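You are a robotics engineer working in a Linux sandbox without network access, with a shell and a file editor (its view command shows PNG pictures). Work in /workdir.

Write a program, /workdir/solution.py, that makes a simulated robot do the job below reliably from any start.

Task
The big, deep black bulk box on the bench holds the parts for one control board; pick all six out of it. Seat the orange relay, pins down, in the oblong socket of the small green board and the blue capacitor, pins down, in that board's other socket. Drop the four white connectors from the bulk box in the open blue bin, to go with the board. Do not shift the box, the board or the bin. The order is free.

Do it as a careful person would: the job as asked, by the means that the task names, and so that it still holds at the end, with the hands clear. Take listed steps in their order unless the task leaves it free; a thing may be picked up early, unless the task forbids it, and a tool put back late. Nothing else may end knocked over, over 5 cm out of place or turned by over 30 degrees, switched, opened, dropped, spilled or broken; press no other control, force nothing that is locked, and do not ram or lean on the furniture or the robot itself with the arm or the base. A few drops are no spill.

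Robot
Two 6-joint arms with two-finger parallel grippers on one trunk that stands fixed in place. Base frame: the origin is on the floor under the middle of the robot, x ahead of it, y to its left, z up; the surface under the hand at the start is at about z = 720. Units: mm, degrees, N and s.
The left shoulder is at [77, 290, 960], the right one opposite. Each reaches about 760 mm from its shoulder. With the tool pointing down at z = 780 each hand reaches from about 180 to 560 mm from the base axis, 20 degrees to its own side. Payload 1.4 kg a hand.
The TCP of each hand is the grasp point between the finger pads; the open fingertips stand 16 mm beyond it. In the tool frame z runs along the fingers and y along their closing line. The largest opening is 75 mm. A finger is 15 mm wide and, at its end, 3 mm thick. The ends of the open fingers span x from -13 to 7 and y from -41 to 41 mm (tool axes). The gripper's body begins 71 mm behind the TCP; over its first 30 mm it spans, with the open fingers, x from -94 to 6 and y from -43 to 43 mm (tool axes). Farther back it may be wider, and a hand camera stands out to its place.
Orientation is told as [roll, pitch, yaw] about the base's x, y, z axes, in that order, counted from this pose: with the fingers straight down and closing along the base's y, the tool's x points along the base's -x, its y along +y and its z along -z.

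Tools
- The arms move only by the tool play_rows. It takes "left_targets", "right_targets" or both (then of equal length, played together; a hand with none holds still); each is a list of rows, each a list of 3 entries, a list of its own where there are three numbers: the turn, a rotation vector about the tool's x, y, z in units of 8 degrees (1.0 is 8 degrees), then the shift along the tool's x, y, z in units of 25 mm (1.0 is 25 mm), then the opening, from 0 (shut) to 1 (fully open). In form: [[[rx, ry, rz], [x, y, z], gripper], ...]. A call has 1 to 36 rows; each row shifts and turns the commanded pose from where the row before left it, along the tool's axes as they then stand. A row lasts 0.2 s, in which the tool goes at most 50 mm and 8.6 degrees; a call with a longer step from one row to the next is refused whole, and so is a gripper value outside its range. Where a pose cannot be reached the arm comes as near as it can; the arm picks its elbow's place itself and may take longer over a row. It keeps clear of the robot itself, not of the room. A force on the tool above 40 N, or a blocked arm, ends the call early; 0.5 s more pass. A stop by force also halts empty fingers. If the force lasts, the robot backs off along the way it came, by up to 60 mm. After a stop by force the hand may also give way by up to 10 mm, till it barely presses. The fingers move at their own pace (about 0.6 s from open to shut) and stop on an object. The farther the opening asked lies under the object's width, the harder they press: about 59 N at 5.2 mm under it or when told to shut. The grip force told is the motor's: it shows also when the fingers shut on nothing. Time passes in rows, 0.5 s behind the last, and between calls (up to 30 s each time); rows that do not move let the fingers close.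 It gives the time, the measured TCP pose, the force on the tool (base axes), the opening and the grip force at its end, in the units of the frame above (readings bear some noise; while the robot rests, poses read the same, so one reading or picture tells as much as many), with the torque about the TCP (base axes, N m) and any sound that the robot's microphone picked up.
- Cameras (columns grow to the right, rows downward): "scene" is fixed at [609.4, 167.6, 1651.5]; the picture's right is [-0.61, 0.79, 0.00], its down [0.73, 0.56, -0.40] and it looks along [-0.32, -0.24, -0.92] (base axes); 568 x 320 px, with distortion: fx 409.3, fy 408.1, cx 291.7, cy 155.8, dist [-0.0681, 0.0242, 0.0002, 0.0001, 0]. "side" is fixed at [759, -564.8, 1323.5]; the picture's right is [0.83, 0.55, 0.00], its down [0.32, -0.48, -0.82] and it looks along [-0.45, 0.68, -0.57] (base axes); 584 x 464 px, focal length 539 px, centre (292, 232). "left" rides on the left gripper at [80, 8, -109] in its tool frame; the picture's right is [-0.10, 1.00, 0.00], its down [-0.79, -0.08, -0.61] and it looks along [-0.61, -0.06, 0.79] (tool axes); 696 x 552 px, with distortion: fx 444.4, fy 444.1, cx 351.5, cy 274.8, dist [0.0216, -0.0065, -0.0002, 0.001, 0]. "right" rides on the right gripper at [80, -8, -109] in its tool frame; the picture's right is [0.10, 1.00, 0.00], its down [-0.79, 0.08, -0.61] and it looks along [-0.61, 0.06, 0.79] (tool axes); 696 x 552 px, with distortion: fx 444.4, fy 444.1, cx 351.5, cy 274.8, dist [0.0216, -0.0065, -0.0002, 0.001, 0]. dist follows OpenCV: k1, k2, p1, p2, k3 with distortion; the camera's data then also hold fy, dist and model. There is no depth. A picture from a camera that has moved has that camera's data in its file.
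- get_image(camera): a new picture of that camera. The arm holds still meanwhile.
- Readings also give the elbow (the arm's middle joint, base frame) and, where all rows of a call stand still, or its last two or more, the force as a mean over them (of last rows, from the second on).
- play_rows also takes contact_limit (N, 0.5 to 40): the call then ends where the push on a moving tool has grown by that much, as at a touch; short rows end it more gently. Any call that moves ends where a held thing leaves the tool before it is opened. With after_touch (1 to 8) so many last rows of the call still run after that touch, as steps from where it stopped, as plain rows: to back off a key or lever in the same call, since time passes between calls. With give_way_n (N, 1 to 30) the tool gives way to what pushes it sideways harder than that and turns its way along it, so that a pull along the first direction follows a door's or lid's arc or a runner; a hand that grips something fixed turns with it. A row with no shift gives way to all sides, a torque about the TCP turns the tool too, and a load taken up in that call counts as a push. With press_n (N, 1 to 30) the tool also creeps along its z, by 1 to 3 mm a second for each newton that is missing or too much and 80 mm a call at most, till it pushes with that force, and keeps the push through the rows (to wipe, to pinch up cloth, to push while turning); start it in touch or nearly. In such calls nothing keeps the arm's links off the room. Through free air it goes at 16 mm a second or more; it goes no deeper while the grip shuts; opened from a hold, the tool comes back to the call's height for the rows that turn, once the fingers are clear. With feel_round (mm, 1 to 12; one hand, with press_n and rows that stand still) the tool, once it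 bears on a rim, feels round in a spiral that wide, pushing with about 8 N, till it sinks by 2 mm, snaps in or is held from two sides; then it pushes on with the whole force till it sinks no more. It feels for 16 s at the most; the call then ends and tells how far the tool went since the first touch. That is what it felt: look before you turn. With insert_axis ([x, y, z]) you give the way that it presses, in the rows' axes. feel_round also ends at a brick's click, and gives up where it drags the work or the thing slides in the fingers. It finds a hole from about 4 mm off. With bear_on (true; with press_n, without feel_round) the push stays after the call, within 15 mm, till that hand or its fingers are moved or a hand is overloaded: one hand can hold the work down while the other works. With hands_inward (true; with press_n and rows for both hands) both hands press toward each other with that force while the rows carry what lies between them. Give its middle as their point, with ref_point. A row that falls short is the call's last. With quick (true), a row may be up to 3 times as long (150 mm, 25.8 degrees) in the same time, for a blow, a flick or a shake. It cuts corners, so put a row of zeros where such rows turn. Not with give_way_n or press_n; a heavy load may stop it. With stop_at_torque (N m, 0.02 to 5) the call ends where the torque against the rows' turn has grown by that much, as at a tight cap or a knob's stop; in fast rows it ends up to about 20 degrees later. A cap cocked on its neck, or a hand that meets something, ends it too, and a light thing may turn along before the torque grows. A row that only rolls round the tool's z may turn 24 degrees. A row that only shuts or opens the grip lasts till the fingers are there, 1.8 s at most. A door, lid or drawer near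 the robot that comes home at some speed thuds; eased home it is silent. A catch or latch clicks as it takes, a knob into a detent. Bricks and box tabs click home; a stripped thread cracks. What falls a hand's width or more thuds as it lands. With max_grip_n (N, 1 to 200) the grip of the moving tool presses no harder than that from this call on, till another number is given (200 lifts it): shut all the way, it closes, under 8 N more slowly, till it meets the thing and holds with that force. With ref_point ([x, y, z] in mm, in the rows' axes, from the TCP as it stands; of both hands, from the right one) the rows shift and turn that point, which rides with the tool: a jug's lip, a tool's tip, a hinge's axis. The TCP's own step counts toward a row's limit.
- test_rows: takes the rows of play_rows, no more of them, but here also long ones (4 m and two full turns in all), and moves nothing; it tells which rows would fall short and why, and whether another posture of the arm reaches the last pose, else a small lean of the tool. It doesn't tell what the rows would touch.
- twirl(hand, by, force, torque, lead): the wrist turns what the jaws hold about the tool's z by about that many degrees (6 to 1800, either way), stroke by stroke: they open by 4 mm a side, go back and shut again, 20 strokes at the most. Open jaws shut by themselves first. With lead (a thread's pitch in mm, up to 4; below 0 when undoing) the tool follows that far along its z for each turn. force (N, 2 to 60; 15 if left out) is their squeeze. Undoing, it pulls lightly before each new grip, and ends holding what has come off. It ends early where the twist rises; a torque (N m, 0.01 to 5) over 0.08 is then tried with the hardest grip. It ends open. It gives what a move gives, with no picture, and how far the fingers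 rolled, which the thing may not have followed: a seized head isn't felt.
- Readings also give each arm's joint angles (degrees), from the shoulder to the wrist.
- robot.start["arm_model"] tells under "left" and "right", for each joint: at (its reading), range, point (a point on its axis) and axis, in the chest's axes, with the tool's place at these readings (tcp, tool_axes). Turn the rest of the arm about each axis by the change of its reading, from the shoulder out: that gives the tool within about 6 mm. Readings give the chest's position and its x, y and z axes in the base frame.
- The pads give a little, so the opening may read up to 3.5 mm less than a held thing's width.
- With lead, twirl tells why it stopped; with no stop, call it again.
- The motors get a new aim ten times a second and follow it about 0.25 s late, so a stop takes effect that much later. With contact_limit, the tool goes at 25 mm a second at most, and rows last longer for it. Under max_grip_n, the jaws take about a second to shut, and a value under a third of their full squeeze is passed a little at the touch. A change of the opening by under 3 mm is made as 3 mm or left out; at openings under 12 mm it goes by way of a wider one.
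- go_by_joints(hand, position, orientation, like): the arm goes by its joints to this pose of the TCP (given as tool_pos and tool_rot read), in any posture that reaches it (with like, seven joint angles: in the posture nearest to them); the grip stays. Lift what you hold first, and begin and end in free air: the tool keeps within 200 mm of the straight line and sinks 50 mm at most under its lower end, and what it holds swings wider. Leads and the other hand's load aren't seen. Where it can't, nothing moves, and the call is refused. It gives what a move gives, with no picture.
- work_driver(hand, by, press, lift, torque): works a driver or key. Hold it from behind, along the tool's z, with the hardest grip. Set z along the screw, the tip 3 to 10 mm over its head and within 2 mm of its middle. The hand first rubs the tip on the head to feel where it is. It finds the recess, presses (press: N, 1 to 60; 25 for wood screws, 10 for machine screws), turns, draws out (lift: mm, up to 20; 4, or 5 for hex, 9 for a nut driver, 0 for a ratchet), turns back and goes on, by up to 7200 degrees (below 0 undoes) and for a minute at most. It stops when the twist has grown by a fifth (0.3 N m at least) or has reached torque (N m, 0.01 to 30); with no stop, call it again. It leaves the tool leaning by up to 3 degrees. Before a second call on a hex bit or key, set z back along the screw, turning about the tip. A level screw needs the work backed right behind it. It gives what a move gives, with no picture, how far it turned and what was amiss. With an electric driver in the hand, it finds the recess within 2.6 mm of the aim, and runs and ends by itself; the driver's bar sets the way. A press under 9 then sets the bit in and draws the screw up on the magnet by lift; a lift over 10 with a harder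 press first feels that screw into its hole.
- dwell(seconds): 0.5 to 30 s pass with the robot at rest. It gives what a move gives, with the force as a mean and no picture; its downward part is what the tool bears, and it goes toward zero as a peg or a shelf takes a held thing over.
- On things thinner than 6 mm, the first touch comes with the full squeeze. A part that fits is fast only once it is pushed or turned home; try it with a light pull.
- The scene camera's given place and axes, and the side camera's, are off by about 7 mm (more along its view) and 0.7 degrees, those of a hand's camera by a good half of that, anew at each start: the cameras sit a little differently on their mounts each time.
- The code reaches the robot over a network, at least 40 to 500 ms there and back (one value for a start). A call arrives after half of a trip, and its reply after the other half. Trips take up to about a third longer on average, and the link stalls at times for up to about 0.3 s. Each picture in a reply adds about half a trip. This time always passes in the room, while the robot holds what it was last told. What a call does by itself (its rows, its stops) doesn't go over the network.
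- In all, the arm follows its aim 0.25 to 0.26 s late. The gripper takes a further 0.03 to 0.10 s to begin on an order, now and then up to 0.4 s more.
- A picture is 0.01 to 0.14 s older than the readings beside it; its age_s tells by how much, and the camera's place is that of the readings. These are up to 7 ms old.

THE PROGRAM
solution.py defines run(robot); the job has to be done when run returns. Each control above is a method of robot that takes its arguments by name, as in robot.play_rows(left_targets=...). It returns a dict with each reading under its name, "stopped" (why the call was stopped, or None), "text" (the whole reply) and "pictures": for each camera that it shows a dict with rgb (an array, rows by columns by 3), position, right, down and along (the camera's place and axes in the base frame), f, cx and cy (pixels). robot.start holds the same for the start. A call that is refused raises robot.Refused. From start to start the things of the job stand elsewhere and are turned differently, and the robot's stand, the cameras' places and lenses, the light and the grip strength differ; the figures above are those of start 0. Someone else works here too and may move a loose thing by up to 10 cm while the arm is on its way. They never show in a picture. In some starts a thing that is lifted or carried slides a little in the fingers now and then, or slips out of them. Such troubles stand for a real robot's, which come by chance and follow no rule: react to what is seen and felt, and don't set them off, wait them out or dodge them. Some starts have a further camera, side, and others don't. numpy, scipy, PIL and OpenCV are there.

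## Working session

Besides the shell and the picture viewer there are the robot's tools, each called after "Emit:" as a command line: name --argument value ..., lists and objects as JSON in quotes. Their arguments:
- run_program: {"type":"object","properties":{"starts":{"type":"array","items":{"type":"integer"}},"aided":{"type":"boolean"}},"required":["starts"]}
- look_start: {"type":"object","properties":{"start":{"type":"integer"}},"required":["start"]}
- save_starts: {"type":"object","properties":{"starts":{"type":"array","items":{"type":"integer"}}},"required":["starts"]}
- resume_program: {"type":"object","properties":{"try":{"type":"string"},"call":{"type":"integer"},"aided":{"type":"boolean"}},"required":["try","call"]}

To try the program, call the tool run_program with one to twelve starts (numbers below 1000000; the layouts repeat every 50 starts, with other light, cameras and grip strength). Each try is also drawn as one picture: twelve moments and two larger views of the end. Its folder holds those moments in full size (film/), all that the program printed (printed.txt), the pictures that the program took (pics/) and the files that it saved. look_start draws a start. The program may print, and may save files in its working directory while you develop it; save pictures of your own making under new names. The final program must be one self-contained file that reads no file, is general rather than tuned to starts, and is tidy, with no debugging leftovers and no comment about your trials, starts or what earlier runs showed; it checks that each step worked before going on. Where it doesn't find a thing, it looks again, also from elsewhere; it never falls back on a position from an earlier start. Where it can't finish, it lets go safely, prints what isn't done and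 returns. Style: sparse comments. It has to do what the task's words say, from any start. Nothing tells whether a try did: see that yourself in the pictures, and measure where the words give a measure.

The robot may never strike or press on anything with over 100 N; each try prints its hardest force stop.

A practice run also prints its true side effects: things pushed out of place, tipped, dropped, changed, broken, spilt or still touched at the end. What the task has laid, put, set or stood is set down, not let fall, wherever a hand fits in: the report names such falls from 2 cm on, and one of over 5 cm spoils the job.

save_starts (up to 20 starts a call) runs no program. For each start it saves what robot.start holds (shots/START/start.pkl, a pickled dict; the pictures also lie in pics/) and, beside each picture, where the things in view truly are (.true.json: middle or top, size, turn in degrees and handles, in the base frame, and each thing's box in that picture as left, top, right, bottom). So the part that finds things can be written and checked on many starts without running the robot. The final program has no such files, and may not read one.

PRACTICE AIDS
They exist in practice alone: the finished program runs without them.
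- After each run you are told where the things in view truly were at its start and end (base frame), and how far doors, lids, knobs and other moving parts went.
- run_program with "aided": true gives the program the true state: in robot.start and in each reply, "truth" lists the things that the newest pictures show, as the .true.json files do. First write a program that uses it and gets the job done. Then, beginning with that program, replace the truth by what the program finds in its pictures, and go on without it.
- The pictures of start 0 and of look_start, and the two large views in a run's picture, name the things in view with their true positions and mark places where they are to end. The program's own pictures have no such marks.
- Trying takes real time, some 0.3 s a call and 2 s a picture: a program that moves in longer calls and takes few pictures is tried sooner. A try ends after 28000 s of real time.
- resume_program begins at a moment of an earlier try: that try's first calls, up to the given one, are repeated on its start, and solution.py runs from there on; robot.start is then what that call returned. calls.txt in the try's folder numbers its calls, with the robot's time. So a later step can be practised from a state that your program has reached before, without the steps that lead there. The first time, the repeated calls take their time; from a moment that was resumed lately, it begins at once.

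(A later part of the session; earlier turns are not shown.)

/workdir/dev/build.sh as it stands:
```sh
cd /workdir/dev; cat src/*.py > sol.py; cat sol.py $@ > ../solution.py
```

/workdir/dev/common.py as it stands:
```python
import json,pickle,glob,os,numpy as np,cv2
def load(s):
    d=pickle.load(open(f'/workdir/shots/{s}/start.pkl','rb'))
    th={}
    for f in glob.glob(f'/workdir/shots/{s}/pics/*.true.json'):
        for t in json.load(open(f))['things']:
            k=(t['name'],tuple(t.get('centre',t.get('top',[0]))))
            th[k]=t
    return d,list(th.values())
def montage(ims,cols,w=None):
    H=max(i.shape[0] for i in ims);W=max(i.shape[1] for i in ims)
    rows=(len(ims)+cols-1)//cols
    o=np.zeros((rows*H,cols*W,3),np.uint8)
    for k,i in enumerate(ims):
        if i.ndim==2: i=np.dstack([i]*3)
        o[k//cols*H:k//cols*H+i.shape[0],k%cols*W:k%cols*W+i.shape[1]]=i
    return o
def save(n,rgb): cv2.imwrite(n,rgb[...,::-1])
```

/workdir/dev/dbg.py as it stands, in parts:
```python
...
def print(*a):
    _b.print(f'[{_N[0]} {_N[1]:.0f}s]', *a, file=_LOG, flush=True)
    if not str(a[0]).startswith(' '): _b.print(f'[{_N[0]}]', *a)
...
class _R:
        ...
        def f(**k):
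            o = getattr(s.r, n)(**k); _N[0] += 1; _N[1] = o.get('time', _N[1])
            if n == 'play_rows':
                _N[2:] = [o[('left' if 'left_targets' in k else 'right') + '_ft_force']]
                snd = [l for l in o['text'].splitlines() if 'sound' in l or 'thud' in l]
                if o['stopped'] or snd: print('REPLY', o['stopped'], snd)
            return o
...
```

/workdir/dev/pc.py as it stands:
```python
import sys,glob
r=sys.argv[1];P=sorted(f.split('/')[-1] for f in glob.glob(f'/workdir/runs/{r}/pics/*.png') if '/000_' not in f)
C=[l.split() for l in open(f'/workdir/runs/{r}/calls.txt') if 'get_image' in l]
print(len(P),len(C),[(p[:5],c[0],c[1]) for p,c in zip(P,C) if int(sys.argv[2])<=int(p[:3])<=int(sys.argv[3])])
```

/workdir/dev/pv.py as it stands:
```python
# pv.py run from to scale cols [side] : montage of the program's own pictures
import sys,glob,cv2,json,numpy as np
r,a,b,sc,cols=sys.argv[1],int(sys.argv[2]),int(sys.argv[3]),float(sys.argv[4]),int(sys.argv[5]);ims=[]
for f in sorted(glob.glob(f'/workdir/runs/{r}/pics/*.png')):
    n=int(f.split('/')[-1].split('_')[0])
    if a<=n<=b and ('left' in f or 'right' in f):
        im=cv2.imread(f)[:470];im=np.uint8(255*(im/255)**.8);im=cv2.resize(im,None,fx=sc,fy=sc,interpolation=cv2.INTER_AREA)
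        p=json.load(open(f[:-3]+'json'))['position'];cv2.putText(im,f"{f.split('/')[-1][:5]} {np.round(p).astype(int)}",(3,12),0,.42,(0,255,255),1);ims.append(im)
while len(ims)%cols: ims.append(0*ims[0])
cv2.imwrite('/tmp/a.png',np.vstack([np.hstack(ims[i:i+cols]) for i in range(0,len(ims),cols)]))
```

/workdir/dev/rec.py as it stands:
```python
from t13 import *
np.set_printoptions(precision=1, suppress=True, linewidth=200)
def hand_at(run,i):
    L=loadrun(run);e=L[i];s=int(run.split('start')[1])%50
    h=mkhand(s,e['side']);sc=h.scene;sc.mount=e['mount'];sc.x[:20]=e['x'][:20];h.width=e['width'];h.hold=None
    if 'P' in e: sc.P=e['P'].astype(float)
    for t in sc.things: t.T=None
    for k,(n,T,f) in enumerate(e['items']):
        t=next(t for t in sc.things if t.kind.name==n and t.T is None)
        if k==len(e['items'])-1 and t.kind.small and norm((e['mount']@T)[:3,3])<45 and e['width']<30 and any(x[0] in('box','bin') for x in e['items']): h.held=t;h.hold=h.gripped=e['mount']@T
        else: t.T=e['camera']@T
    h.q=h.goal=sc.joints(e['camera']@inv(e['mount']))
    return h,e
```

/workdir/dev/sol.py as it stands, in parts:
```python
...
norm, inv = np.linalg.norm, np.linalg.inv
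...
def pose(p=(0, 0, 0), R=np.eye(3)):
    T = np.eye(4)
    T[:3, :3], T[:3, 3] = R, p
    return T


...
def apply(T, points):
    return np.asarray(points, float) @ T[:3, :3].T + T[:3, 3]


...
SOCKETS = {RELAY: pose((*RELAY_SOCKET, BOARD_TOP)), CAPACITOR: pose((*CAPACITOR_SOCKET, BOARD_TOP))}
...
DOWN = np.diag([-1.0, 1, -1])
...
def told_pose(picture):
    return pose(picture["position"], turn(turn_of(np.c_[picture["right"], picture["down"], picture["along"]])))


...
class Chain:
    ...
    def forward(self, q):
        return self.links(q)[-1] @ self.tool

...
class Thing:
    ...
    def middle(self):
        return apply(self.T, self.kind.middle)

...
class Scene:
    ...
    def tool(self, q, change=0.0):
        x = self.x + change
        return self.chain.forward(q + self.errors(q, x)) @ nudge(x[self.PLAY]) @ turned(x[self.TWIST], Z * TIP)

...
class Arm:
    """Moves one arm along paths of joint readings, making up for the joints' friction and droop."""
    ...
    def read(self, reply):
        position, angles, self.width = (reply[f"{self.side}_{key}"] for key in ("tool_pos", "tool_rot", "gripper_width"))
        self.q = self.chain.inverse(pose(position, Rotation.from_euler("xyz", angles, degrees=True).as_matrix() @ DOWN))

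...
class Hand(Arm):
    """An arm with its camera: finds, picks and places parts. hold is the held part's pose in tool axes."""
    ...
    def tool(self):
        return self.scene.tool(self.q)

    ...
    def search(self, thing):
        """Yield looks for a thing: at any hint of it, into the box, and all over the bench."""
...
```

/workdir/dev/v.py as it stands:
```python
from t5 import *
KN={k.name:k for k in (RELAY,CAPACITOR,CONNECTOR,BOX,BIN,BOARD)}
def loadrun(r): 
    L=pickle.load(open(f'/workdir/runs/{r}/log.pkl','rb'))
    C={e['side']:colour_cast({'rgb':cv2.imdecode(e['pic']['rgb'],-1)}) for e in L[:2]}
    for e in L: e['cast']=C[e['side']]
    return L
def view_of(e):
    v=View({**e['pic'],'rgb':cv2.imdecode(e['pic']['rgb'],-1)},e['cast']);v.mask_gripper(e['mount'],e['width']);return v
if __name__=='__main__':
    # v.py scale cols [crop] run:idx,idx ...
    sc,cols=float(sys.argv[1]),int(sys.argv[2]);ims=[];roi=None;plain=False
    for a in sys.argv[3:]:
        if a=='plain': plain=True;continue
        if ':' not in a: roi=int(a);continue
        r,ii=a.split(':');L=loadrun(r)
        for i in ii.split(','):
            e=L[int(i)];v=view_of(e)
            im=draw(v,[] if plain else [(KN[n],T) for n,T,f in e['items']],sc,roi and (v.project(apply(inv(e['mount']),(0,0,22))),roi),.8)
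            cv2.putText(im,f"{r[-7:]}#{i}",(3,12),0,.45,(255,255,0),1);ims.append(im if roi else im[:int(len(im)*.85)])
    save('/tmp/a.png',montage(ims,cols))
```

```bash
cd /workdir/dev; python3 - <<'E'
import glob,itertools
r='043_start519';P=sorted(f.split('/')[-1] for f in glob.glob(f'/workdir/runs/{r}/pics/*.png') if '/000_' not in f)
C=[l.split() for l in open(f'/workdir/runs/{r}/calls.txt') if 'get_image' in l]
for k,g in itertools.groupby(zip(P,C),key=lambda a:a[0][4]):
    g=list(g);print(k,g[0][0][:3],g[-1][0][:3],g[0][1][:2],g[-1][1][:2],len(g))
E
python3 pv.py 043_start519 100 150 0.36 6; cat dbg.py
```

```text
r 002 002 ['2', '3.1'] ['2', '3.1'] 1
l 005 005 ['4', '9.2'] ['4', '9.2'] 1
r 008 111 ['6', '17.0'] ['89', '170.1'] 33
l 115 120 ['92', '178.3'] ['96', '186.6'] 3
r 124 130 ['99', '194.6'] ['105', '203.2'] 4
l 134 134 ['108', '212.6'] ['108', '212.6'] 1
r 138 149 ['111', '222.1'] ['121', '236.9'] 6
l 153 153 ['124', '246.4'] ['124', '246.4'] 1
r 156 165 ['127', '256.9'] ['135', '268.9'] 5
l 169 169 ['138', '278.4'] ['138', '278.4'] 1
r 172 184 ['141', '288.2'] ['152', '305.2'] 6
l 188 188 ['155', '314.6'] ['155', '314.6'] 1
r 191 192 ['158', '324.2'] ['159', '324.7'] 2
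l 196 196 ['162', '333.1'] ['162', '333.1'] 1
r 199 208 ['165', '343.3'] ['173', '355.3'] 5
l 212 212 ['176', '365.4'] ['176', '365.4'] 1
r 215 226 ['179', '375.4'] ['189', '390.3'] 6
l 229 229 ['192', '400.6'] ['192', '400.6'] 1
r 233 354 ['195', '411.2'] ['308', '640.6'] 44
l 357 360 ['311', '650.1'] ['314', '659.1'] 2
r 366 374 ['319', '669.7'] ['327', '681.8'] 5
l 377 377 ['330', '691.4'] ['330', '691.4'] 1
r 381 389 ['333', '702.6'] ['341', '714.7'] 5
l 392 392 ['344', '724.4'] ['344', '724.4'] 1
r 395 396 ['347', '734.8'] ['348', '735.4'] 2
l 400 400 ['351', '743.7'] ['351', '743.7'] 1
r 403 414 ['354', '754.5'] ['365', '771.5'] 6
l 417 417 ['368', '781.3'] ['368', '781.3'] 1
r 421 432 ['371', '792.0'] ['382', '809.4'] 6
l 435 435 ['385', '819.2'] ['385', '819.2'] 1
r 439 447 ['388', '830.6'] ['396', '842.9'] 5
l 450 450 ['399', '853.0'] ['399', '853.0'] 1
r 453 462 ['402', '864.2'] ['410', '876.2'] 5
l 465 465 ['413', '886.5'] ['413', '886.5'] 1
r 468 477 ['416', '897.7'] ['425', '913.8'] 6
l 481 484 ['428', '923.3'] ['431', '931.7'] 2
r 489 511 ['436', '941.9'] ['457', '975.9'] 9
l 515 550 ['461', '988.6'] ['495', '1044.1'] 14
r 554 554 ['499', '1056.5'] ['499', '1056.5'] 1
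l 557 585 ['502', '1066.2'] ['529', '1114.7'] 11
r 589 633 ['533', '1127.1'] ['575', '1200.8'] 17


# ---- development logging ----
import pickle as _pk, time as _tm, builtins as _b
np.set_printoptions(precision=1, suppress=True, sign=' ', floatmode='fixed', linewidth=220)
_LOG = open('log.txt', 'w'); _PICS = []; _D = []; _N = [0, 0.0, 0]
def print(*a):
    _b.print(f'[{_N[0]} {_N[1]:.0f}s]', *a, file=_LOG, flush=True)
    if not str(a[0]).startswith(' '): _b.print(f'[{_N[0]}]', *a)
def _wrap(cls, name):
    def deco(f):
        old = getattr(cls, name); setattr(cls, name, lambda self, *a, **k: f(old, self, *a, **k))
    return deco
@_wrap(Look, 'fit')
def _(old, self, thing, reach=0):
    f = old(self, thing, reach)
    if f.seen > 0.2: _D.append(f"{thing.kind.name[:3]}{'*' if reach else ''}:{f.quality*100:.0f}/{f.seen*100:.0f}/{f.surprise:.0f}")
    return f
_LAST = [None]
def _flush():
    if _LAST[0]:
        h, lk, pic, w = _LAST[0]; _LAST[0] = None
        items = [(t.kind.name, inv(lk.camera) @ t.T, t.fresh) for t in h.scene.known()]
        if h.held: items.append((h.held.kind.name, inv(h.scene.mount) @ h.hold, True))
        _PICS.append(dict(side=h.side, call=_N[0], pic={**pic, 'rgb': cv2.imencode('.png', np.asarray(pic['rgb']))[1]}, width=w, items=items, camera=lk.camera, mount=h.scene.mount, x=h.scene.x.copy(), P=h.scene.P.astype('f4'), held=bool(h.held)))
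        print(f'   look#{len(_PICS)-1} {h.side[0]}', h.scene.tool(lk.q)[:3, 3], *_D); _D.clear()
@_wrap(Hand, 'take_in')
def _(old, self, picture):
    _flush(); h0 = self.hold
    lk = old(self, picture); _LAST[0] = (self, lk, picture, self.width)
    if self.held:
        f = Fit(lk.view, self.held.kind, inv(self.scene.mount) @ self.hold, np.eye(6) * 1e-6, (2,))
        _D.append(f'hold {f.quality*100:.0f}/{f.seen*100:.0f} w{self.width} {apply(self.hold, self.held.kind.middle)} d{np.r_[(self.hold-h0)[:3,3],turn_of(self.hold@inv(h0))]}')
    return lk
@_wrap(Arm, 'play')
def _(old, self, path, *a, **k):
    _flush(); old(self, path, *a, **k)
    print('      move', self.side[0], len(path), 'err', (self.chain.forward(self.q) - self.chain.forward(self.goal))[:3, 3], 'dq', (self.q - self.goal) * 10, 'droop', self.droop, 'F', _N[2])
@_wrap(Setback, '__init__')
def _(old, self, *a):
    old(self, *a); _flush(); print('Setback:', *a)
@_wrap(Planner, 'transfer')
def _(old, self, part, *a):
    r = old(self, part, *a); print(' plan', 'l' if self.scene.chain.point[0, 1] > 0 else 'r', part.kind.name, part.middle, f'up {part.T[2, 2]:.1f} cost {r[1]:.1f}'); return r
@_wrap(Hand, 'check_hold')
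def _(old, self, *a):
    g = self.gripped; old(self, *a)
    if g is not self.gripped: print('SLID', nudge_of(self.gripped @ inv(g)))
@_wrap(Job, 'review')
def _(old, self):
    old(self); print('review', len(self.binned), len(self.seated))
class _R:
    def __init__(s, r): s.r = r; s.start = r.start; s.Refused = r.Refused
    def __getattr__(s, n):
        def f(**k):
            o = getattr(s.r, n)(**k); _N[0] += 1; _N[1] = o.get('time', _N[1])
            if n == 'play_rows':
                _N[2:] = [o[('left' if 'left_targets' in k else 'right') + '_ft_force']]
                snd = [l for l in o['text'].splitlines() if 'sound' in l or 'thud' in l]
                if o['stopped'] or snd: print('REPLY', o['stopped'], snd)
            return o
        return f
_run = run
def run(robot):
    t = _tm.time()
    try: _run(_R(robot))
    finally:
        _flush(); _pk.dump(_PICS, open('log.pkl', 'wb')); print(f'real {_tm.time()-t:.0f} cpu {_tm.process_time():.0f} sim {_N[1]:.0f} pics {len(_PICS)}')
@_wrap(Hand, 'pick')
def _(old, self, part, grasp, width, opening):
    self._g = grasp; T = part.T @ grasp
    self._d = f"{self.side[0]} {part.kind.name[:3]} up{part.T[2,2]:.0f} w{width:.0f} gap{opening-width:.0f} roll{np.degrees(np.arcsin(T[2,1])):.0f} lean{np.degrees(np.arctan2(-T[2,0],-T[2,2])):.0f}"
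    print(' pick', self._d)
    old(self, part, grasp, width, opening)
@_wrap(Hand, 'close_on')
def _(old, self, part, width):
    m = apply(self.tool, PINCH) - apply(part.T @ self._g, PINCH); y = self.tool[:3, 1]
    self._m = np.array([np.cross(y, Z) @ m, y[:2] @ m[:2], m[2]])
    try: old(self, part, width)
    finally: print(' closed', self._d, 'miss', self._m, 'width', self.width)
```

View /tmp/a.png

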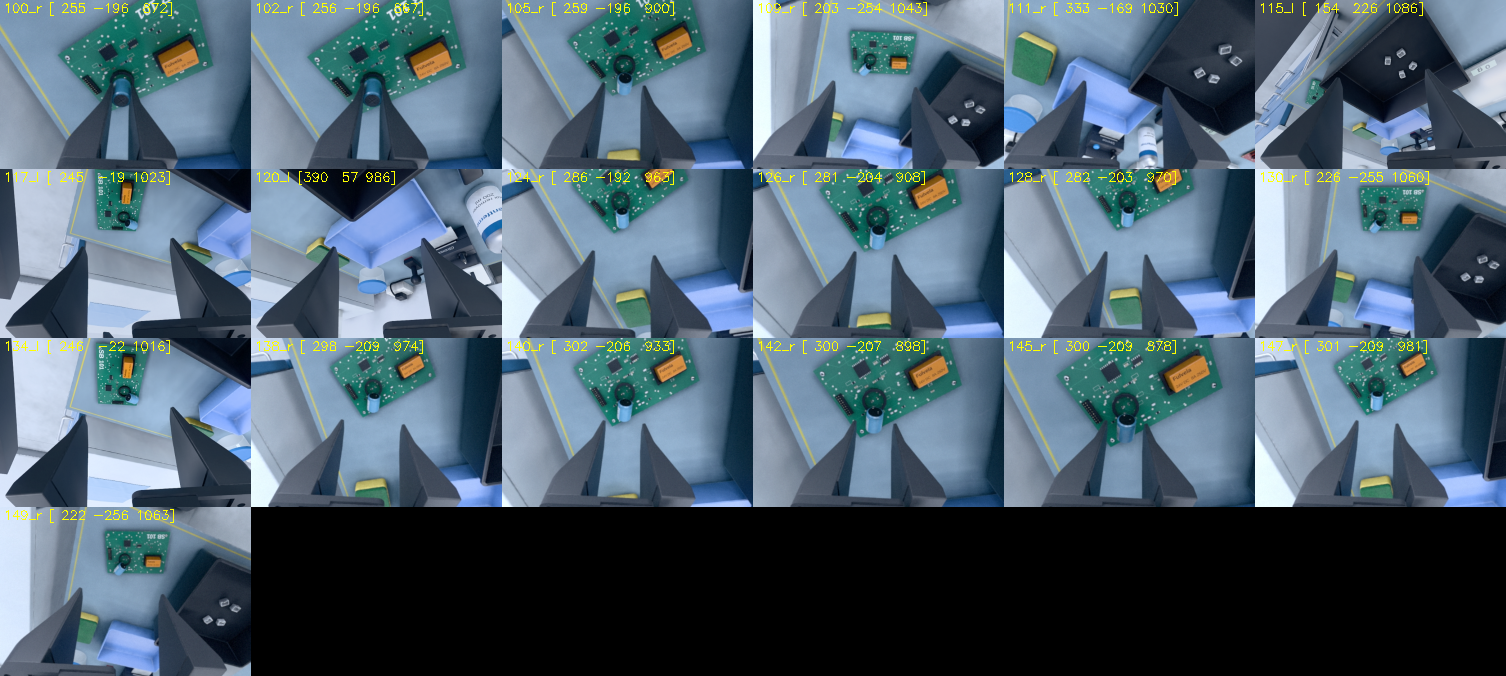

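```bash
cd /workdir/dev; python3 pc.py 043_start519 60 106; python3 - <<'E'
import glob,cv2,json,numpy as np
ims=[]
for f in sorted(glob.glob('/workdir/runs/043_start519/pics/*right.png')):
    n=int(f.split('/')[-1][:3])
    if 70<=n<=105:
        im=cv2.imread(f)[150:350,250:430];im=np.uint8(255*(im/255)**.6);im=cv2.resize(im,None,fx=1.65,fy=1.65,interpolation=cv2.INTER_CUBIC)
        p=json.load(open(f[:-3]+'json'))['position'];cv2.putText(im,f"{n} {np.round(p,1)}",(3,12),0,.45,(0,255,255),1);ims.append(im)
ims=ims[-10:]
while len(ims)%5: ims.append(0*ims[0])
cv2.imwrite('/tmp/a.png',np.vstack([np.hstack(ims[i:i+5]) for i in range(0,len(ims),5)]))
E
```

```text
226 226 [('061_r', '48', '99.2'), ('064_r', '50', '102.5'), ('066_r', '52', '105.5'), ('070_r', '55', '111.0'), ('076_r', '60', '119.7'), ('081_r', '63', '129.9'), ('083_r', '65', '133.2'), ('085_r', '67', '135.5'), ('088_r', '69', '138.2'), ('090_r', '71', '140.8'), ('095_r', '75', '148.1'), ('097_r', '77', '150.8'), ('100_r', '79', '153.5'), ('102_r', '81', '156.0'), ('105_r', '84', '160.4')]
```

View /tmp/a.png

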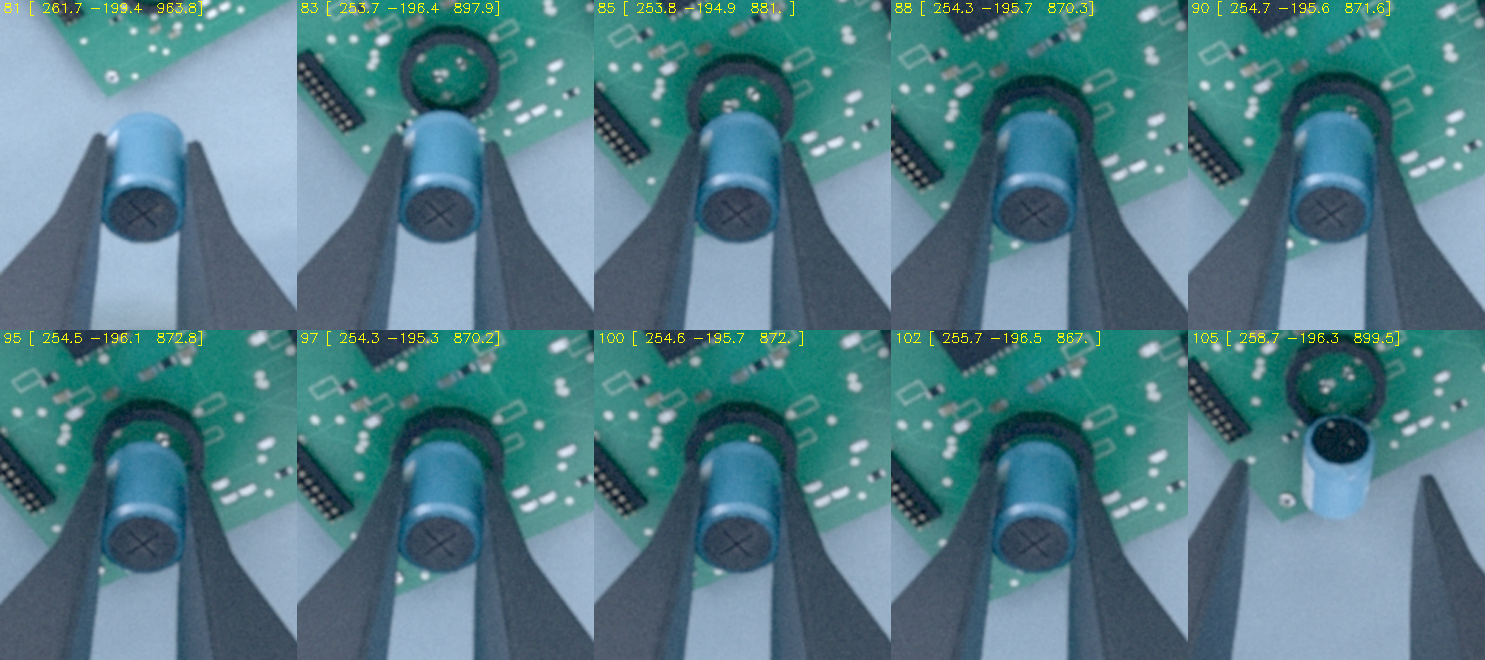

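```bash
cd /workdir/dev; cat rp.py; echo ------; cat ins.py | head -30; echo -----; cat res.py
```

```text
# replay of logged pictures through the present perception
from rec import *
from multiprocessing import Pool
def go(a):
    run,_,n=a.partition(':');L=loadrun(run)[:int(n or 999)];s=int(run.split('start')[1])%50;H={};out=[];cv2.setNumThreads(1);t0=time.time()
    for i,e in enumerate(L):
        first=e['side'] not in H
        if first:
            h=H[e['side']]=mkhand(s,e['side']);h.scene.mount=e['mount'];h.looked_from=h.q
            st,_=load(s);h.told_mount=inv(h.aim)@told_pose(st['pictures'][e['side']])
            for t in h.scene.things:t.T=None
        h=H[e['side']];sc=h.scene;h.cast=e['cast'];h.width=e['width']
        n,T,_=e['items'][-1] if e['items'] else ('',0,0)
        held=e.get('held',n in('relay','capacitor','connector') and e['width']<29 and norm((e['mount']@T)[:3,3])<45 and abs(apply(e['mount']@T,KN[n].middle)[1])<1)
        if held:
            if not h.held:
                h.held=min([t for t in sc.parts if t.kind.name==n],key=lambda t:100 if t.T is None else norm(t.middle-(e['camera']@T)[:3,3]));h.held.T=None
            h.hold=h.gripped=e['mount']@T
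        else: h.held=None
        was=[t.T is not None for t in sc.things]
        lk=h.take_in({**e['pic'],'rgb':cv2.imdecode(e['pic']['rgb'],-1)});high=lk.camera[2,3]>960
        out+=[f"{i}-{t.kind.name[:3]}" for t,w in zip(sc.things,was) if w and t.T is None and t.kind is not CONNECTOR]
        was=[t.T is not None for t in sc.things]
        if high:
            for t in (sc.board,sc.box,sc.bin)[:2 if first else 3] if e['side']=='right' else (sc.box,):
                if t.T is None: lk.find_large(t)
        if not held:
            h.spot_parts(lk)
            if high:
              for k in (RELAY,CAPACITOR,CONNECTOR):
                m=[t for t in sc.parts if t.kind is k and t.T is None]
                if m and sc.box.T is not None: lk.find_small(m[:1],True)
        for t,w in zip(sc.things,was):
            if not w and t.T is not None and not(t.kind is CONNECTOR and sc.contained(t.middle)): out.append(f"{i}{e['side'][0]}+{t.kind.name[:3]}"+(f"{t.middle.round().astype(int).tolist()}t{np.degrees(np.arccos(min(t.T[2,2],1))):.0f}".replace(' ','') if t.kind not in(BOX,BIN) else ''))
    sc=H['right'].scene
    return f"{run} {time.time()-t0:.0f}s "+' '.join(out)+f" END {[t.middle[:2].round().astype(int).tolist() for t in sc.known() if t.kind is CONNECTOR]}"
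if __name__=='__main__':
    for o in Pool(2).imap(go,sys.argv[1:]): print(o,flush=True)
------
# insertion table in radial/tangential coordinates
from v import *
import glob
for r in sorted(sum([glob.glob(f'/workdir/runs/{a}*') for a in sys.argv[1:]],[])):
    r=r.split('/')[-1];L=loadrun(r);prev=None;out={}
    for i,e in enumerate(L):
        d={n:T for n,T,f in e['items']}
        if e['side']!='right' or e['width']>20 or 'board' not in d or not (ns:=[n for n in('relay','capacitor') if n in d and norm((e['mount']@d[n])[:3,3])<45]): prev=None;continue
        n=ns[0];S=e['camera']@d['board']@SOCKETS[KN[n]];P=e['camera']@d[n];u=(S[:3,3]-[77,-290,0])*[1,1,0];u/=norm(u)
        m=np.array([u,np.cross(Z,u),Z])@(P-S)[:3,3]
        if prev is not None and m[2]<prev[2]-1.5 and m[2]<7.2 and prev[2]<13 and norm(m[:2])<10:
            tool=e['camera']@inv(e['mount'])
            out.setdefault(f"{n[:3]} R{norm(S[:2,3]-[77,-290])/10:.0f} spin{angle_about(Z,u,np.cross(tool[:3,1],Z))/10:.0f}0 lean{round(np.degrees(np.arcsin(-tool[2,0]))/8)*8}",[]).append(f"#{i}({prev[0]:.1f},{prev[1]:.1f},{prev[2]:.1f})>({m[0]:.1f},{m[1]:.1f},{m[2]:.1f})")
        prev=m
    for k in out: print(r[4:],k,*out[k])
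-----


# ---- development: resume with fresh pictures ----
_run2 = run
def run(robot):
    s = dict(robot.start); s['pictures'] = {}
    for side in ('right', 'left'):
        a = Arm(robot, side); a.opening = OPEN
        a.play(a.q + eased(12) * (np.array([30., 13, 94, 73, 90, 30]) - a.q))
    for side in ('right', 'left'):
        r = robot.get_image(camera=side); s['pictures'][side] = r['pictures'][side]
    r = robot.dwell(seconds=0.5); s.update({k: v for k, v in r.items() if k.startswith(('left', 'right'))})
    class P:
        start = s
        def __getattr__(self, n): return getattr(robot, n)
    _run2(P())
```

```bash
cd /workdir/dev; export OMP_NUM_THREADS=1; ls ../runs/*/log.pkl | cut -d/ -f3 | cut -c1-3 | uniq -c | tr '\n' ' '; echo; python3 ins.py 019 020 021 022 023 024 > /tmp/ins.txt 2>/tmp/ins.err; tail -2 /tmp/ins.err; wc -l /tmp/ins.txt; python3 - <<'E'
import re,numpy as np
for kind in('cap','rel'):
    last=[];other=[]
    for l in open('/tmp/ins.txt'):
        if f' {kind} ' not in l: continue
        m=[tuple(map(float,x)) for x in re.findall(r'\(([-\d.]+),([-\d.]+),([-\d.]+)\)>\(([-\d.]+),([-\d.]+),([-\d.]+)\)',l)]
        last.append(m[-1][5]);other+=[x[5] for x in m[:-1]]
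    print(kind,'last',*sorted(last));print(kind,'other',*sorted(other))
E
```

```text
      1 003       3 007       1 008       4 009       6 011      10 012       4 018      10 019       6 020      12 021       6 022       8 023       6 024       3 034       3 035       3 036       1 039       1 040 
20 /tmp/ins.txt
cap last 1.8 1.8 2.0 2.3 2.6 4.8 5.1 5.9 6.0 6.7
cap other 5.0 5.0 5.1 5.9 6.1 6.4 7.0 7.1
rel last 1.7 1.9 2.2 2.4 2.4 3.8 4.7 4.8 6.2 7.2
rel other 3.8 4.7 4.9 5.2 5.4 6.0 6.3 7.1
```

```bash
cd /workdir/dev; export OMP_NUM_THREADS=1; cat > ins2.py <<'E'
# estimated offsets (toward-camera, across, z) at the looks before each release at a socket
from v import *
import glob
A={'relay':[],'capacitor':[]};B={'relay':[],'capacitor':[]}
for r in sorted(sum([glob.glob(f'/workdir/runs/{a}*/log.pkl') for a in sys.argv[1:]],[])):
    r=r.split('/')[-2];L=loadrun(r);seq=[]
    for i,e in enumerate(L):
        d={n:T for n,T,f in e['items']}
        n=e['items'][-1][0] if e['items'] else ''
        held=e.get('held',n in A and e['width']<32 and norm((e['mount']@d[n])[:3,3])<45)
        if held and n in A and 'board' in d:
            S=e['camera']@d['board']@SOCKETS[KN[n]];P=e['camera']@d[n];u=(e['camera']-S)[:3,3]*[1,1,0];u/=norm(u)
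            m=np.array([u,np.cross(Z,u),Z])@(P-S)[:3,3]
            if norm(m)<14: seq.append((n,m))
        elif seq:
            n=seq[-1][0];A[n].append(round(seq[-1][1][2],1))
            B[n]+=[(round(a[1][2],1),round(b[1][2],1)) for a,b in zip(seq,seq[1:]) if a[1][2]<4.6]
            seq=[]
for n in A: print(n,'released at',*sorted(A[n]));print(n,'low but not released -> next',*[f'{a}>{b}' for a,b in sorted(B[n])])
E
python3 ins2.py 019 020 021 022 023 024
```

```text
relay released at 1.7 1.8 1.9 2.2 2.3 2.4 2.4 5.2 6.9 7.0 7.0 7.0 7.1 7.2 7.6 7.6 7.6 7.6 7.7 7.7 7.7 7.7 7.7 7.8 8.0 8.0 8.0 8.0 8.1 8.1 8.1 8.1 8.1 8.1 8.1 8.3 8.4 8.4 8.4 8.4 8.6 8.7 8.7 8.7 8.8 9.0
relay low but not released -> next 3.7>7.7 3.8>3.7 3.8>3.8 3.8>7.6
capacitor released at 1.8 1.8 2.0 2.3 2.6 5.1 5.9 6.7 6.8 7.0 7.0 7.1 7.3 7.4 7.5 7.5 7.5 7.5 7.5 7.6 7.6 7.8 7.8 8.0 8.0 8.0 8.1 8.2 8.2 8.2 8.2 8.2 8.2 8.3 8.3 8.4 8.4 8.4 8.4 8.4 8.5 8.6 8.7 8.7 8.8 8.9
capacitor low but not released -> next
```

```bash
cd /workdir/dev; export OMP_NUM_THREADS=1; python3 - <<'E'
s=open('ins2.py').read()
s=s.replace("        if held and n in A and 'board' in d:","        late=not held and seq and abs(e['width']-L[i-1]['width'])<1\n        if late: n=seq[-1][0];d[n]=hold;held=True\n        if held and n in A and 'board' in d:\n            hold=d[n]")
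open('ins2.py','w').write(s)
E
python3 ins2.py 019 020 021 022 023 024
```

```text
relay released at -1.1 -1.1 -1.0 -0.9 -0.8 -0.2 -0.1 0.2 0.2 0.3 0.3 0.4 0.4 0.4 0.5 0.5 0.5 0.5 0.8 0.8 0.8 0.9 1.0 1.0 1.0 1.0 1.0 1.1 1.1 1.2 1.2 1.2 1.3 1.3 1.4 1.5 1.5 1.6 1.8 1.8 1.8 1.9 1.9 2.3 2.3 7.0
relay low but not released -> next 1.7>1.5 1.8>-1.0 1.9>-0.8 2.2>-1.1 2.3>0.5 2.4>-1.1 2.4>0.2 3.7>7.7 3.8>3.7 3.8>3.8 3.8>7.6
capacitor released at -2.0 -1.0 -0.8 -0.7 -0.1 -0.1 -0.1 0.0 -0.0 0.0 0.0 0.4 0.5 0.6 0.6 0.6 0.7 0.8 0.8 0.9 0.9 0.9 0.9 0.9 1.0 1.2 1.2 1.2 1.2 1.3 1.4 1.4 1.4 1.4 1.6 1.6 1.7 1.8 1.9 1.9 1.9 2.0 2.0 2.1 2.2 8.9
capacitor low but not released -> next 1.8>-0.8 1.8>-0.1 2.0>-2.0 2.3>0.5 2.6>-1.0
```

```bash
cd /workdir; cp solution.py dev/solution_043.py; cat > solution.py <<'E'
def run(robot):
    def show(r):
        print([(t.get("name"), t.get("middle") or t.get("top")) for t in r["truth"] if "capacitor" in str(t.get("name"))], r["right_tool_pos"], r["right_ft_force"])
    show(robot.start)
    robot.play_rows(right_targets=[[[0, 0, 0], [0, 0, 0.06], 0]] * 2 + [[[0, 0, 0], [0, 0, 0], 0]] * 3)
    r = robot.get_image(camera="right")
    show({**robot.dwell(seconds=0.5), "truth": r["truth"]})
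E
```

```text
(no output)
```

Emit:
resume_program --try "043_start519" --call 80 --aided true

```text
start 519: the program ran to its end; ended at 159 s after 3 calls; force stops 0; side effects: board done capacitor is still touched; picture: runs/044_start519/film.png
truly, at the start (base frame, mm): orange relay middle [360.0, 5.0, 736.0], turned -90.0 degrees; green board relay socket top [324.0, -162.0, 728.0], turned -70.0 degrees; blue capacitor middle [420.0, 5.0, 738.0], turned -90.0 degrees; green board capacitor socket top [345.0, -218.0, 728.0], turned -70.0 degrees; white connector middle [420.0, 100.0, 732.0], turned -70.0 degrees; blue parts bin middle [595.0, -90.0, 745.0], turned -90.0 degrees; white connector middle [425.0, 60.0, 732.0], turned -20.0 degrees; white connector middle [365.0, 100.0, 732.0], turned -90.0 degrees; white connector middle [360.0, 60.0, 732.0], turned -45.0 degrees; black bulk box middle [380.0, 60.0, 762.0], turned 0.0 degrees; green control board middle [325.0, -199.0, 727.0], turned -70.0 degrees; board brush middle [560.0, 80.0, 736.0], turned 0.0 degrees; parts scale tare button middle [554.0, 185.0, 739.0], slid to -0.0 (shut 0.0, open 2.0); flux remover spray button middle [670.0, 85.0, 862.0], slid to -0.0 (shut 0.0, open 3.0); job card middle [400.0, 400.0, 720.0], turned -90.0 degrees; flux remover can middle [670.0, 85.0, 785.0], turned -90.0 degrees
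truly, at the end (base frame, mm): orange relay middle [323.0, -163.0, 740.0], turned 110.0 degrees; green board relay socket top [324.0, -162.0, 728.0], turned -70.0 degrees; blue capacitor middle [343.0, -218.0, 748.0], turned 119.0 degrees; green board capacitor socket top [345.0, -218.0, 728.0], turned -70.0 degrees; white connector middle [420.0, 100.0, 732.0], turned -70.0 degrees; blue parts bin middle [595.0, -90.0, 745.0], turned -90.0 degrees; white connector middle [425.0, 60.0, 732.0], turned -20.0 degrees; white connector middle [365.0, 100.0, 732.0], turned -90.0 degrees; white connector middle [360.0, 60.0, 732.0], turned -45.0 degrees; green control board middle [325.0, -199.0, 727.0], turned -70.0 degrees; sponge middle [580.0, -260.0, 736.0]; job card middle [400.0, 400.0, 720.0], turned -90.0 degrees; black bulk box middle [380.0, 60.0, 762.0], turned 0.0 degrees; blue ink pad middle [400.0, 550.0, 726.0], turned -90.0 degrees; parts scale tare button middle [554.0, 185.0, 739.0], slid to -0.0 (shut 0.0, open 2.0); board brush middle [560.0, 80.0, 736.0], turned 0.0 degrees
truly, parts that move: parts scale tare button slides from 0 (shut) to 2 (open) mm: -0 at the start, -0 to -0 on the way, -0 at the end; flux remover spray button slides from 0 (shut) to 3 (open) mm: -0 at the start, -0 to -0 on the way, -0 at the end
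[('blue capacitor', None), ('green board capacitor socket', [345.0, -218.0, 728.0])] [339.9, -215.4, 761.9] [-0.7, 1.2, 2.9]
[('blue capacitor', None), ('green board capacitor socket', [345.0, -218.0, 728.0])] [340.0, -215.7, 761.7] [-2.2, -0.4, 5.9]
```

```bash
cd /workdir/dev; bash build.sh; export OMP_NUM_THREADS=1; cat > ol.py <<'E'
# open-loop replay of a clean run's pictures: ol.py RUN[:lastcall] ...
import sys,glob,json,importlib
from multiprocessing import Pool
import sol
from sol import *
from common import load
np.set_printoptions(precision=1,suppress=True,floatmode='fixed')
class End(BaseException): pass
def pic(f):
    d=json.load(open(f[:-3]+'json'));d['rgb']=cv2.imread(f)[:,:,::-1].copy();return d
def go(a):
    run,_,last=a.partition(':');D=f'/workdir/runs/{run}';out=[run];cv2.setNumThreads(1)
    P=[f for f in sorted(glob.glob(D+'/pics/*.png')) if '/000_' not in f];C=[l.split()[-1] for l in open(D+'/calls.txt')]
    import pickle;st=pickle.load(open(f"/workdir/shots/{int(run.split('start')[1])}/start.pkl",'rb'))
    S=dict(i=0,k=0,arm=None,n=0)
    class R:
        start=st
        class Refused(Exception): pass
        def get_image(s,camera):
            while C[S['i']]!='get_image': S['i']+=1
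            S['i']+=1;S['k']+=1
            if S['i']>int(last or 9999) or camera not in P[S['k']-1]: raise End
            return {'pictures':{camera:pic(P[S['k']-1])}}
        def play_rows(s,**k):
            h=S['arm'];S['i']+=C[S['i']]=='play_rows';fn=sys._getframe(2).f_code.co_name
            if fn=='grip': T=h.chain.forward(h.q)
            elif C[S['i']]=='get_image' and h.side in P[S['k']]: T=told_pose(json.load(open(P[S['k']][:-3]+'json')))@inv(h.told_mount)
            else: T=pose(3*X*(fn=='run_up'))@h.chain.forward(h.goal)
            w=h.opening if h.opening else S['w']
            return {'stopped':None,f'{h.side}_tool_pos':T[:3,3],f'{h.side}_tool_rot':Rotation.from_matrix(T[:3,:3]@DOWN).as_euler('xyz',degrees=True),f'{h.side}_gripper_width':w}
    op,oc,ol,og=Arm.play,Hand.close_on,Hand.look,Hand.let_go
    def play(h,*a,**k): S['arm']=h;op(h,*a,**k)
    def close(h,part,w): S['w']=w-1;S['t']=part.middle[2]-h.scene.bench;oc(h,part,w)
    def look(h):
        l=ol(h)
        if h.held and h.held.kind in SOCKETS and h.scene.board.T is not None:
            k=h.held.kind;T=h.scene.board.T@SOCKETS[k];u=(l.camera-T)[:3,3]*[1,1,0];u/=norm(u);m=np.array([u,np.cross(Z,u),Z])@(h.tool@h.hold-T)[:3,3]
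            if last: out.append(f"\n{P[S['k']-1][-13:-10]} {k.name[:3]} {m} hold {apply(h.hold,k.middle)} gripped {apply(h.gripped,k.middle)} socket dist {norm((l.camera-T)[:3,3]):.1f}")
            elif norm(m)<6.8: out.append(f"{k.name[0]}{m[2]:.1f}")
        return l
    def let_go(h,*a):
        if sys._getframe(1).f_code.co_name=='insert':
            out.append('|');S['n']+=1
            if S['n']==2: raise End
        og(h,*a)
    Arm.play,Hand.close_on,Hand.look,Hand.let_go=play,close,look,let_go
    try: sol.run(R())
    except (End,IndexError): pass
    Arm.play,Hand.close_on,Hand.look,Hand.let_go=op,oc,ol,og
    return ' '.join(out)
if __name__=='__main__':
    for o in Pool(2).imap(go,sys.argv[1:]): print(o,flush=True)
E
ls ../shots | tr '\n' ' '
```

```text
0 1 10 11 12 13 14 15 16 17 18 19 2 20 21 22 23 24 25 26 27 28 29 3 30 31 32 33 34 35 36 37 38 39 4 40 41 42 43 44 45 46 47 48 49 5 6 7 8 9 
```

Emit:
save_starts --starts '[400,401,402,403,404,405,406,407,512,513,514,515,516,517,518,519,520,521,522,523]'

```text
shots/400: start.pkl, pics/000_scene.true.json, pics/000_right.true.json, pics/000_left.true.json, pics/000_side.true.json
shots/401: start.pkl, pics/000_scene.true.json, pics/000_right.true.json, pics/000_left.true.json, pics/000_side.true.json
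shots/402: start.pkl, pics/000_scene.true.json, pics/000_right.true.json, pics/000_left.true.json, pics/000_side.true.json
shots/403: start.pkl, pics/000_scene.true.json, pics/000_right.true.json, pics/000_left.true.json, pics/000_side.true.json
shots/404: start.pkl, pics/000_scene.true.json, pics/000_right.true.json, pics/000_left.true.json, pics/000_side.true.json
shots/405: start.pkl, pics/000_scene.true.json, pics/000_right.true.json, pics/000_left.true.json, pics/000_side.true.json
shots/406: start.pkl, pics/000_scene.true.json, pics/000_right.true.json, pics/000_left.true.json, pics/000_side.true.json
shots/407: start.pkl, pics/000_scene.true.json, pics/000_right.true.json, pics/000_left.true.json, pics/000_side.true.json
shots/512: start.pkl, pics/000_scene.true.json, pics/000_right.true.json, pics/000_left.true.json, pics/000_side.true.json
shots/513: start.pkl, pics/000_scene.true.json, pics/000_right.true.json, pics/000_left.true.json, pics/000_side.true.json
shots/514: start.pkl, pics/000_scene.true.json, pics/000_right.true.json, pics/000_left.true.json, pics/000_side.true.json
shots/515: start.pkl, pics/000_scene.true.json, pics/000_right.true.json, pics/000_left.true.json, pics/000_side.true.json
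shots/516: start.pkl, pics/000_scene.true.json, pics/000_right.true.json, pics/000_left.true.json, pics/000_side.true.json
shots/517: start.pkl, pics/000_scene.true.json, pics/000_right.true.json, pics/000_left.true.json, pics/000_side.true.json
shots/518: start.pkl, pics/000_scene.true.json, pics/000_right.true.json, pics/000_left.true.json, pics/000_side.true.json
shots/519: start.pkl, pics/000_scene.true.json, pics/000_right.true.json, pics/000_left.true.json, pics/000_side.true.json
shots/520: start.pkl, pics/000_scene.true.json, pics/000_right.true.json, pics/000_left.true.json, pics/000_side.true.json
shots/521: start.pkl, pics/000_scene.true.json, pics/000_right.true.json, pics/000_left.true.json, pics/000_side.true.json
shots/522: start.pkl, pics/000_scene.true.json, pics/000_right.true.json, pics/000_left.true.json, pics/000_side.true.json
shots/523: start.pkl, pics/000_scene.true.json, pics/000_right.true.json, pics/000_left.true.json, pics/000_side.true.json
```

```bash
cd /workdir/dev; export OMP_NUM_THREADS=1; python3 ol.py 043_start519:83 2>&1 | tail -24; timeout 500 python3 ol.py $(for s in 0 1 2 3 4 5 6 7; do echo 042_start40$s; done) $(for s in $(seq 512 523); do echo 043_start$s; done) 2>&1 | tail -22
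```

```text
043_start519 
036 rel [167.6  37.4   9.6] hold [-3.0 -0.1 16.1] gripped [-2.5  0.0 16.0] socket dist 174.1 
040 rel [ -5.6  -3.9 103.0] hold [-3.0 -0.1 16.2] gripped [-2.5  0.0 16.0] socket dist 257.9 
042 rel [-0.8  1.4 32.6] hold [-2.6 -0.1 15.4] gripped [-2.5  0.0 16.0] socket dist 194.1 
045 rel [ 0.1  1.2 16.4] hold [-2.6 -0.0 15.4] gripped [-2.5  0.0 16.0] socket dist 180.1 
050 rel [0.1 0.7 6.8] hold [-2.8 -0.1 15.8] gripped [-2.5  0.0 16.0] socket dist 172.3 
052 rel [0.0 1.1 1.0] hold [-2.9 -0.1 16.0] gripped [-2.5  0.0 16.0] socket dist 167.6 | 
076 cap [218.6  90.9  12.7] hold [-4.4 -0.0 17.9] gripped [-1.9 -0.0 18.3] socket dist 267.0 
081 cap [-3.1 -0.0 98.7] hold [-4.5  0.0 18.1] gripped [-1.9 -0.0 18.3] socket dist 258.8 
083 cap [ 1.5  1.0 34.7] hold [-4.4  0.0 17.9] gripped [-1.9 -0.0 18.3] socket dist 201.4 
085 cap [ 1.2 -0.4 18.2] hold [-4.3  0.0 17.8] gripped [-1.9 -0.0 18.3] socket dist 186.7 
088 cap [ 0.8 -0.0  7.4] hold [-4.3  0.1 17.7] gripped [-1.9 -0.0 18.3] socket dist 177.2 
090 cap [0.7 0.5 8.6] hold [-4.3  0.0 17.7] gripped [-1.9 -0.0 18.3] socket dist 178.2 
095 cap [0.6 0.4 9.8] hold [-4.3  0.0 17.7] gripped [-1.9 -0.0 18.3] socket dist 179.3 
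097 cap [1.0 1.0 7.1] hold [-4.3  0.0 17.7] gripped [-1.9 -0.0 18.3] socket dist 177.1 
100 cap [0.7 0.0 8.6] hold [-4.2  0.1 17.7] gripped [-1.9 -0.0 18.3] socket dist 178.2 
102 cap [-0.2  0.0  3.2] hold [-5.0  0.1 18.3] gripped [-1.9 -0.0 18.3] socket dist 174.1
042_start400 r4.3 r4.3 r4.4 r0.0 | c6.0 c0.2
042_start401 r0.8 | c6.5 c0.4 |
042_start402 c5.8 c5.8 c6.6 c-0.8
042_start403 r1.9
042_start404 r2.3 | c6.1 c-0.5 |
042_start405 r0.5
042_start406 c5.2 c5.2 c-1.1 | r0.5
042_start407 c6.6 c-0.5 | r1.1
043_start512 c5.7 c-1.6 | r5.8 r0.2 |
043_start513 c6.4 c6.3 c-1.5 | r1.7 |
043_start514 c1.7
043_start515 r1.8
043_start516 r1.1 | c6.5 c5.4 c2.9 c2.9 |
043_start517 r5.4 r5.4 r5.4 r5.3 r0.4
043_start518 r1.3
043_start519 r1.0 | c3.2
043_start520 r-0.2 | c5.7 c6.1 c6.3 c6.1 c5.9 c-0.7
043_start521 r6.7 r2.3 |
043_start522 r5.8 r0.2 | c6.5 c-0.7
043_start523 c4.6 c4.5 c4.4 c4.4 c6.4 c2.3 | r0.5 |
```

```bash
cd /workdir/dev; export OMP_NUM_THREADS=1; python3 - <<'E'
s=open('ol.py').read()
s=s.replace("""            elif norm(m)<6.8: out.append(f"{k.name[0]}{m[2]:.1f}")""","""            elif 25<m[2]<45 and norm(m[:2])<15 and S.get('g') is not h.gripped: S['g']=h.gripped;out.append(f"{k.name[0]}{(apply(h.hold,k.middle)-apply(h.gripped,k.middle))[::2]}")""")
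open('ol2.py','w').write(s)
E
timeout 500 python3 ol2.py $(for s in 0 1 2 3 4 5 6 7; do echo 042_start40$s; done) $(for s in $(seq 512 523); do echo 043_start$s; done) 2>&1 | cut -c10- | tr '\n' ';'; echo
cat > hg.py <<'E'
import glob,re,sys
for k,lo,hi in(('cap',16.2,18.5),('rel',0,16.1),('relL',25,31)):
    o=[]
    for f in sorted(sum([glob.glob(f'/workdir/runs/{a}*/log.txt') for a in sys.argv[1:]],[])):
        prev=False
        for l in open(f):
            if 'look#' not in l: continue
            m=re.search(r'hold \S+ w([\d.]+) \[(.*?)\] d\[(.*?)\]',l)
            if m and not prev and lo<float(m[1])<hi:
                d=[float(x) for x in m[3].split()]
                if any(d): o.append((d[0],d[2]))
            prev=bool(m)
    print(k,*[a for a,b in sorted(o)])
E
python3 hg.py 019 020 021 022 023 024
```

```text
400 r[-0.5  0.2] | c[-0.7 -0.5];401 r[-0.3 -0.3] | c[-0.1  0.1] |;402 c[-0.5 -0.9];403 r[1.2 0.7];404 r[1.2 0.6] | c[-1.6 -0.9] |;405 r[-0.2  0.4];406 c[-0.9 -0.3] | r[-2.8 -1.3];407 c[-0.8 -0.8] | r[ 0.1 -0.2];512 c[-0.6 -0.7] | r[-1.3 -1.2] |;513 c[-2.7 -1.1] | r[-1.6 -0.9] |;514 c[ 0.2 -0.3];515 r[-0.2  0.6];516 r[-0.2  0.4] | c[ 0.4 -0.7] |;517 r[ 0.1 -0.3];518 r[ 0.0 -0.0];519 r[-0.2 -0.6] | c[-2.5 -0.4];520 r[-1.3 -0.6] | c[ 0.3 -0.4];521 r[-1.5 -0.9] |;522 r[-2.1 -0.9] | c[-0.8 -0.4];523 c[-0.0  0.1] | r[-1.5 -0.1] |;
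cap -3.1 -1.4 -1.1 -0.7 -0.6 -0.6 -0.6 -0.5 -0.5 -0.4 -0.4 -0.2 -0.1 -0.1 -0.1 -0.0 0.0 0.0 -0.0 0.0 -0.0 0.2 0.2 0.2 0.2 0.2 0.2 0.2 0.2 0.3 0.3 0.3 0.3 0.3 0.3 0.3 0.7 0.9 1.0 1.0 1.1 1.2 1.5 1.5 1.6 1.9 2.1
rel -4.4 -2.7 -2.3 -1.5 -1.4 -1.3 -1.2 -1.1 -0.7 -0.7 -0.5 -0.5 -0.5 -0.4 -0.4 -0.4 -0.4 -0.3 -0.3 0.0 -0.0 0.1 0.1 0.1 0.1 0.1 0.3 0.3 0.3 0.3 0.3 0.3 0.4 0.5 0.5 0.5 0.6 0.7 0.8 1.1 1.4 1.7 3.6
relL -1.3 -0.9 -0.6 -0.5 -0.4 -0.3 -0.3 -0.2 -0.2 -0.2 -0.2 -0.2 -0.2 -0.1 -0.1 -0.1 -0.1 -0.0 -0.0 0.0 0.0 0.2 0.2 0.2 0.3 0.3 0.3 0.4 0.4 0.4 0.4 0.6 0.6 0.6 0.6 0.8 1.4 1.5 1.6 1.7
```

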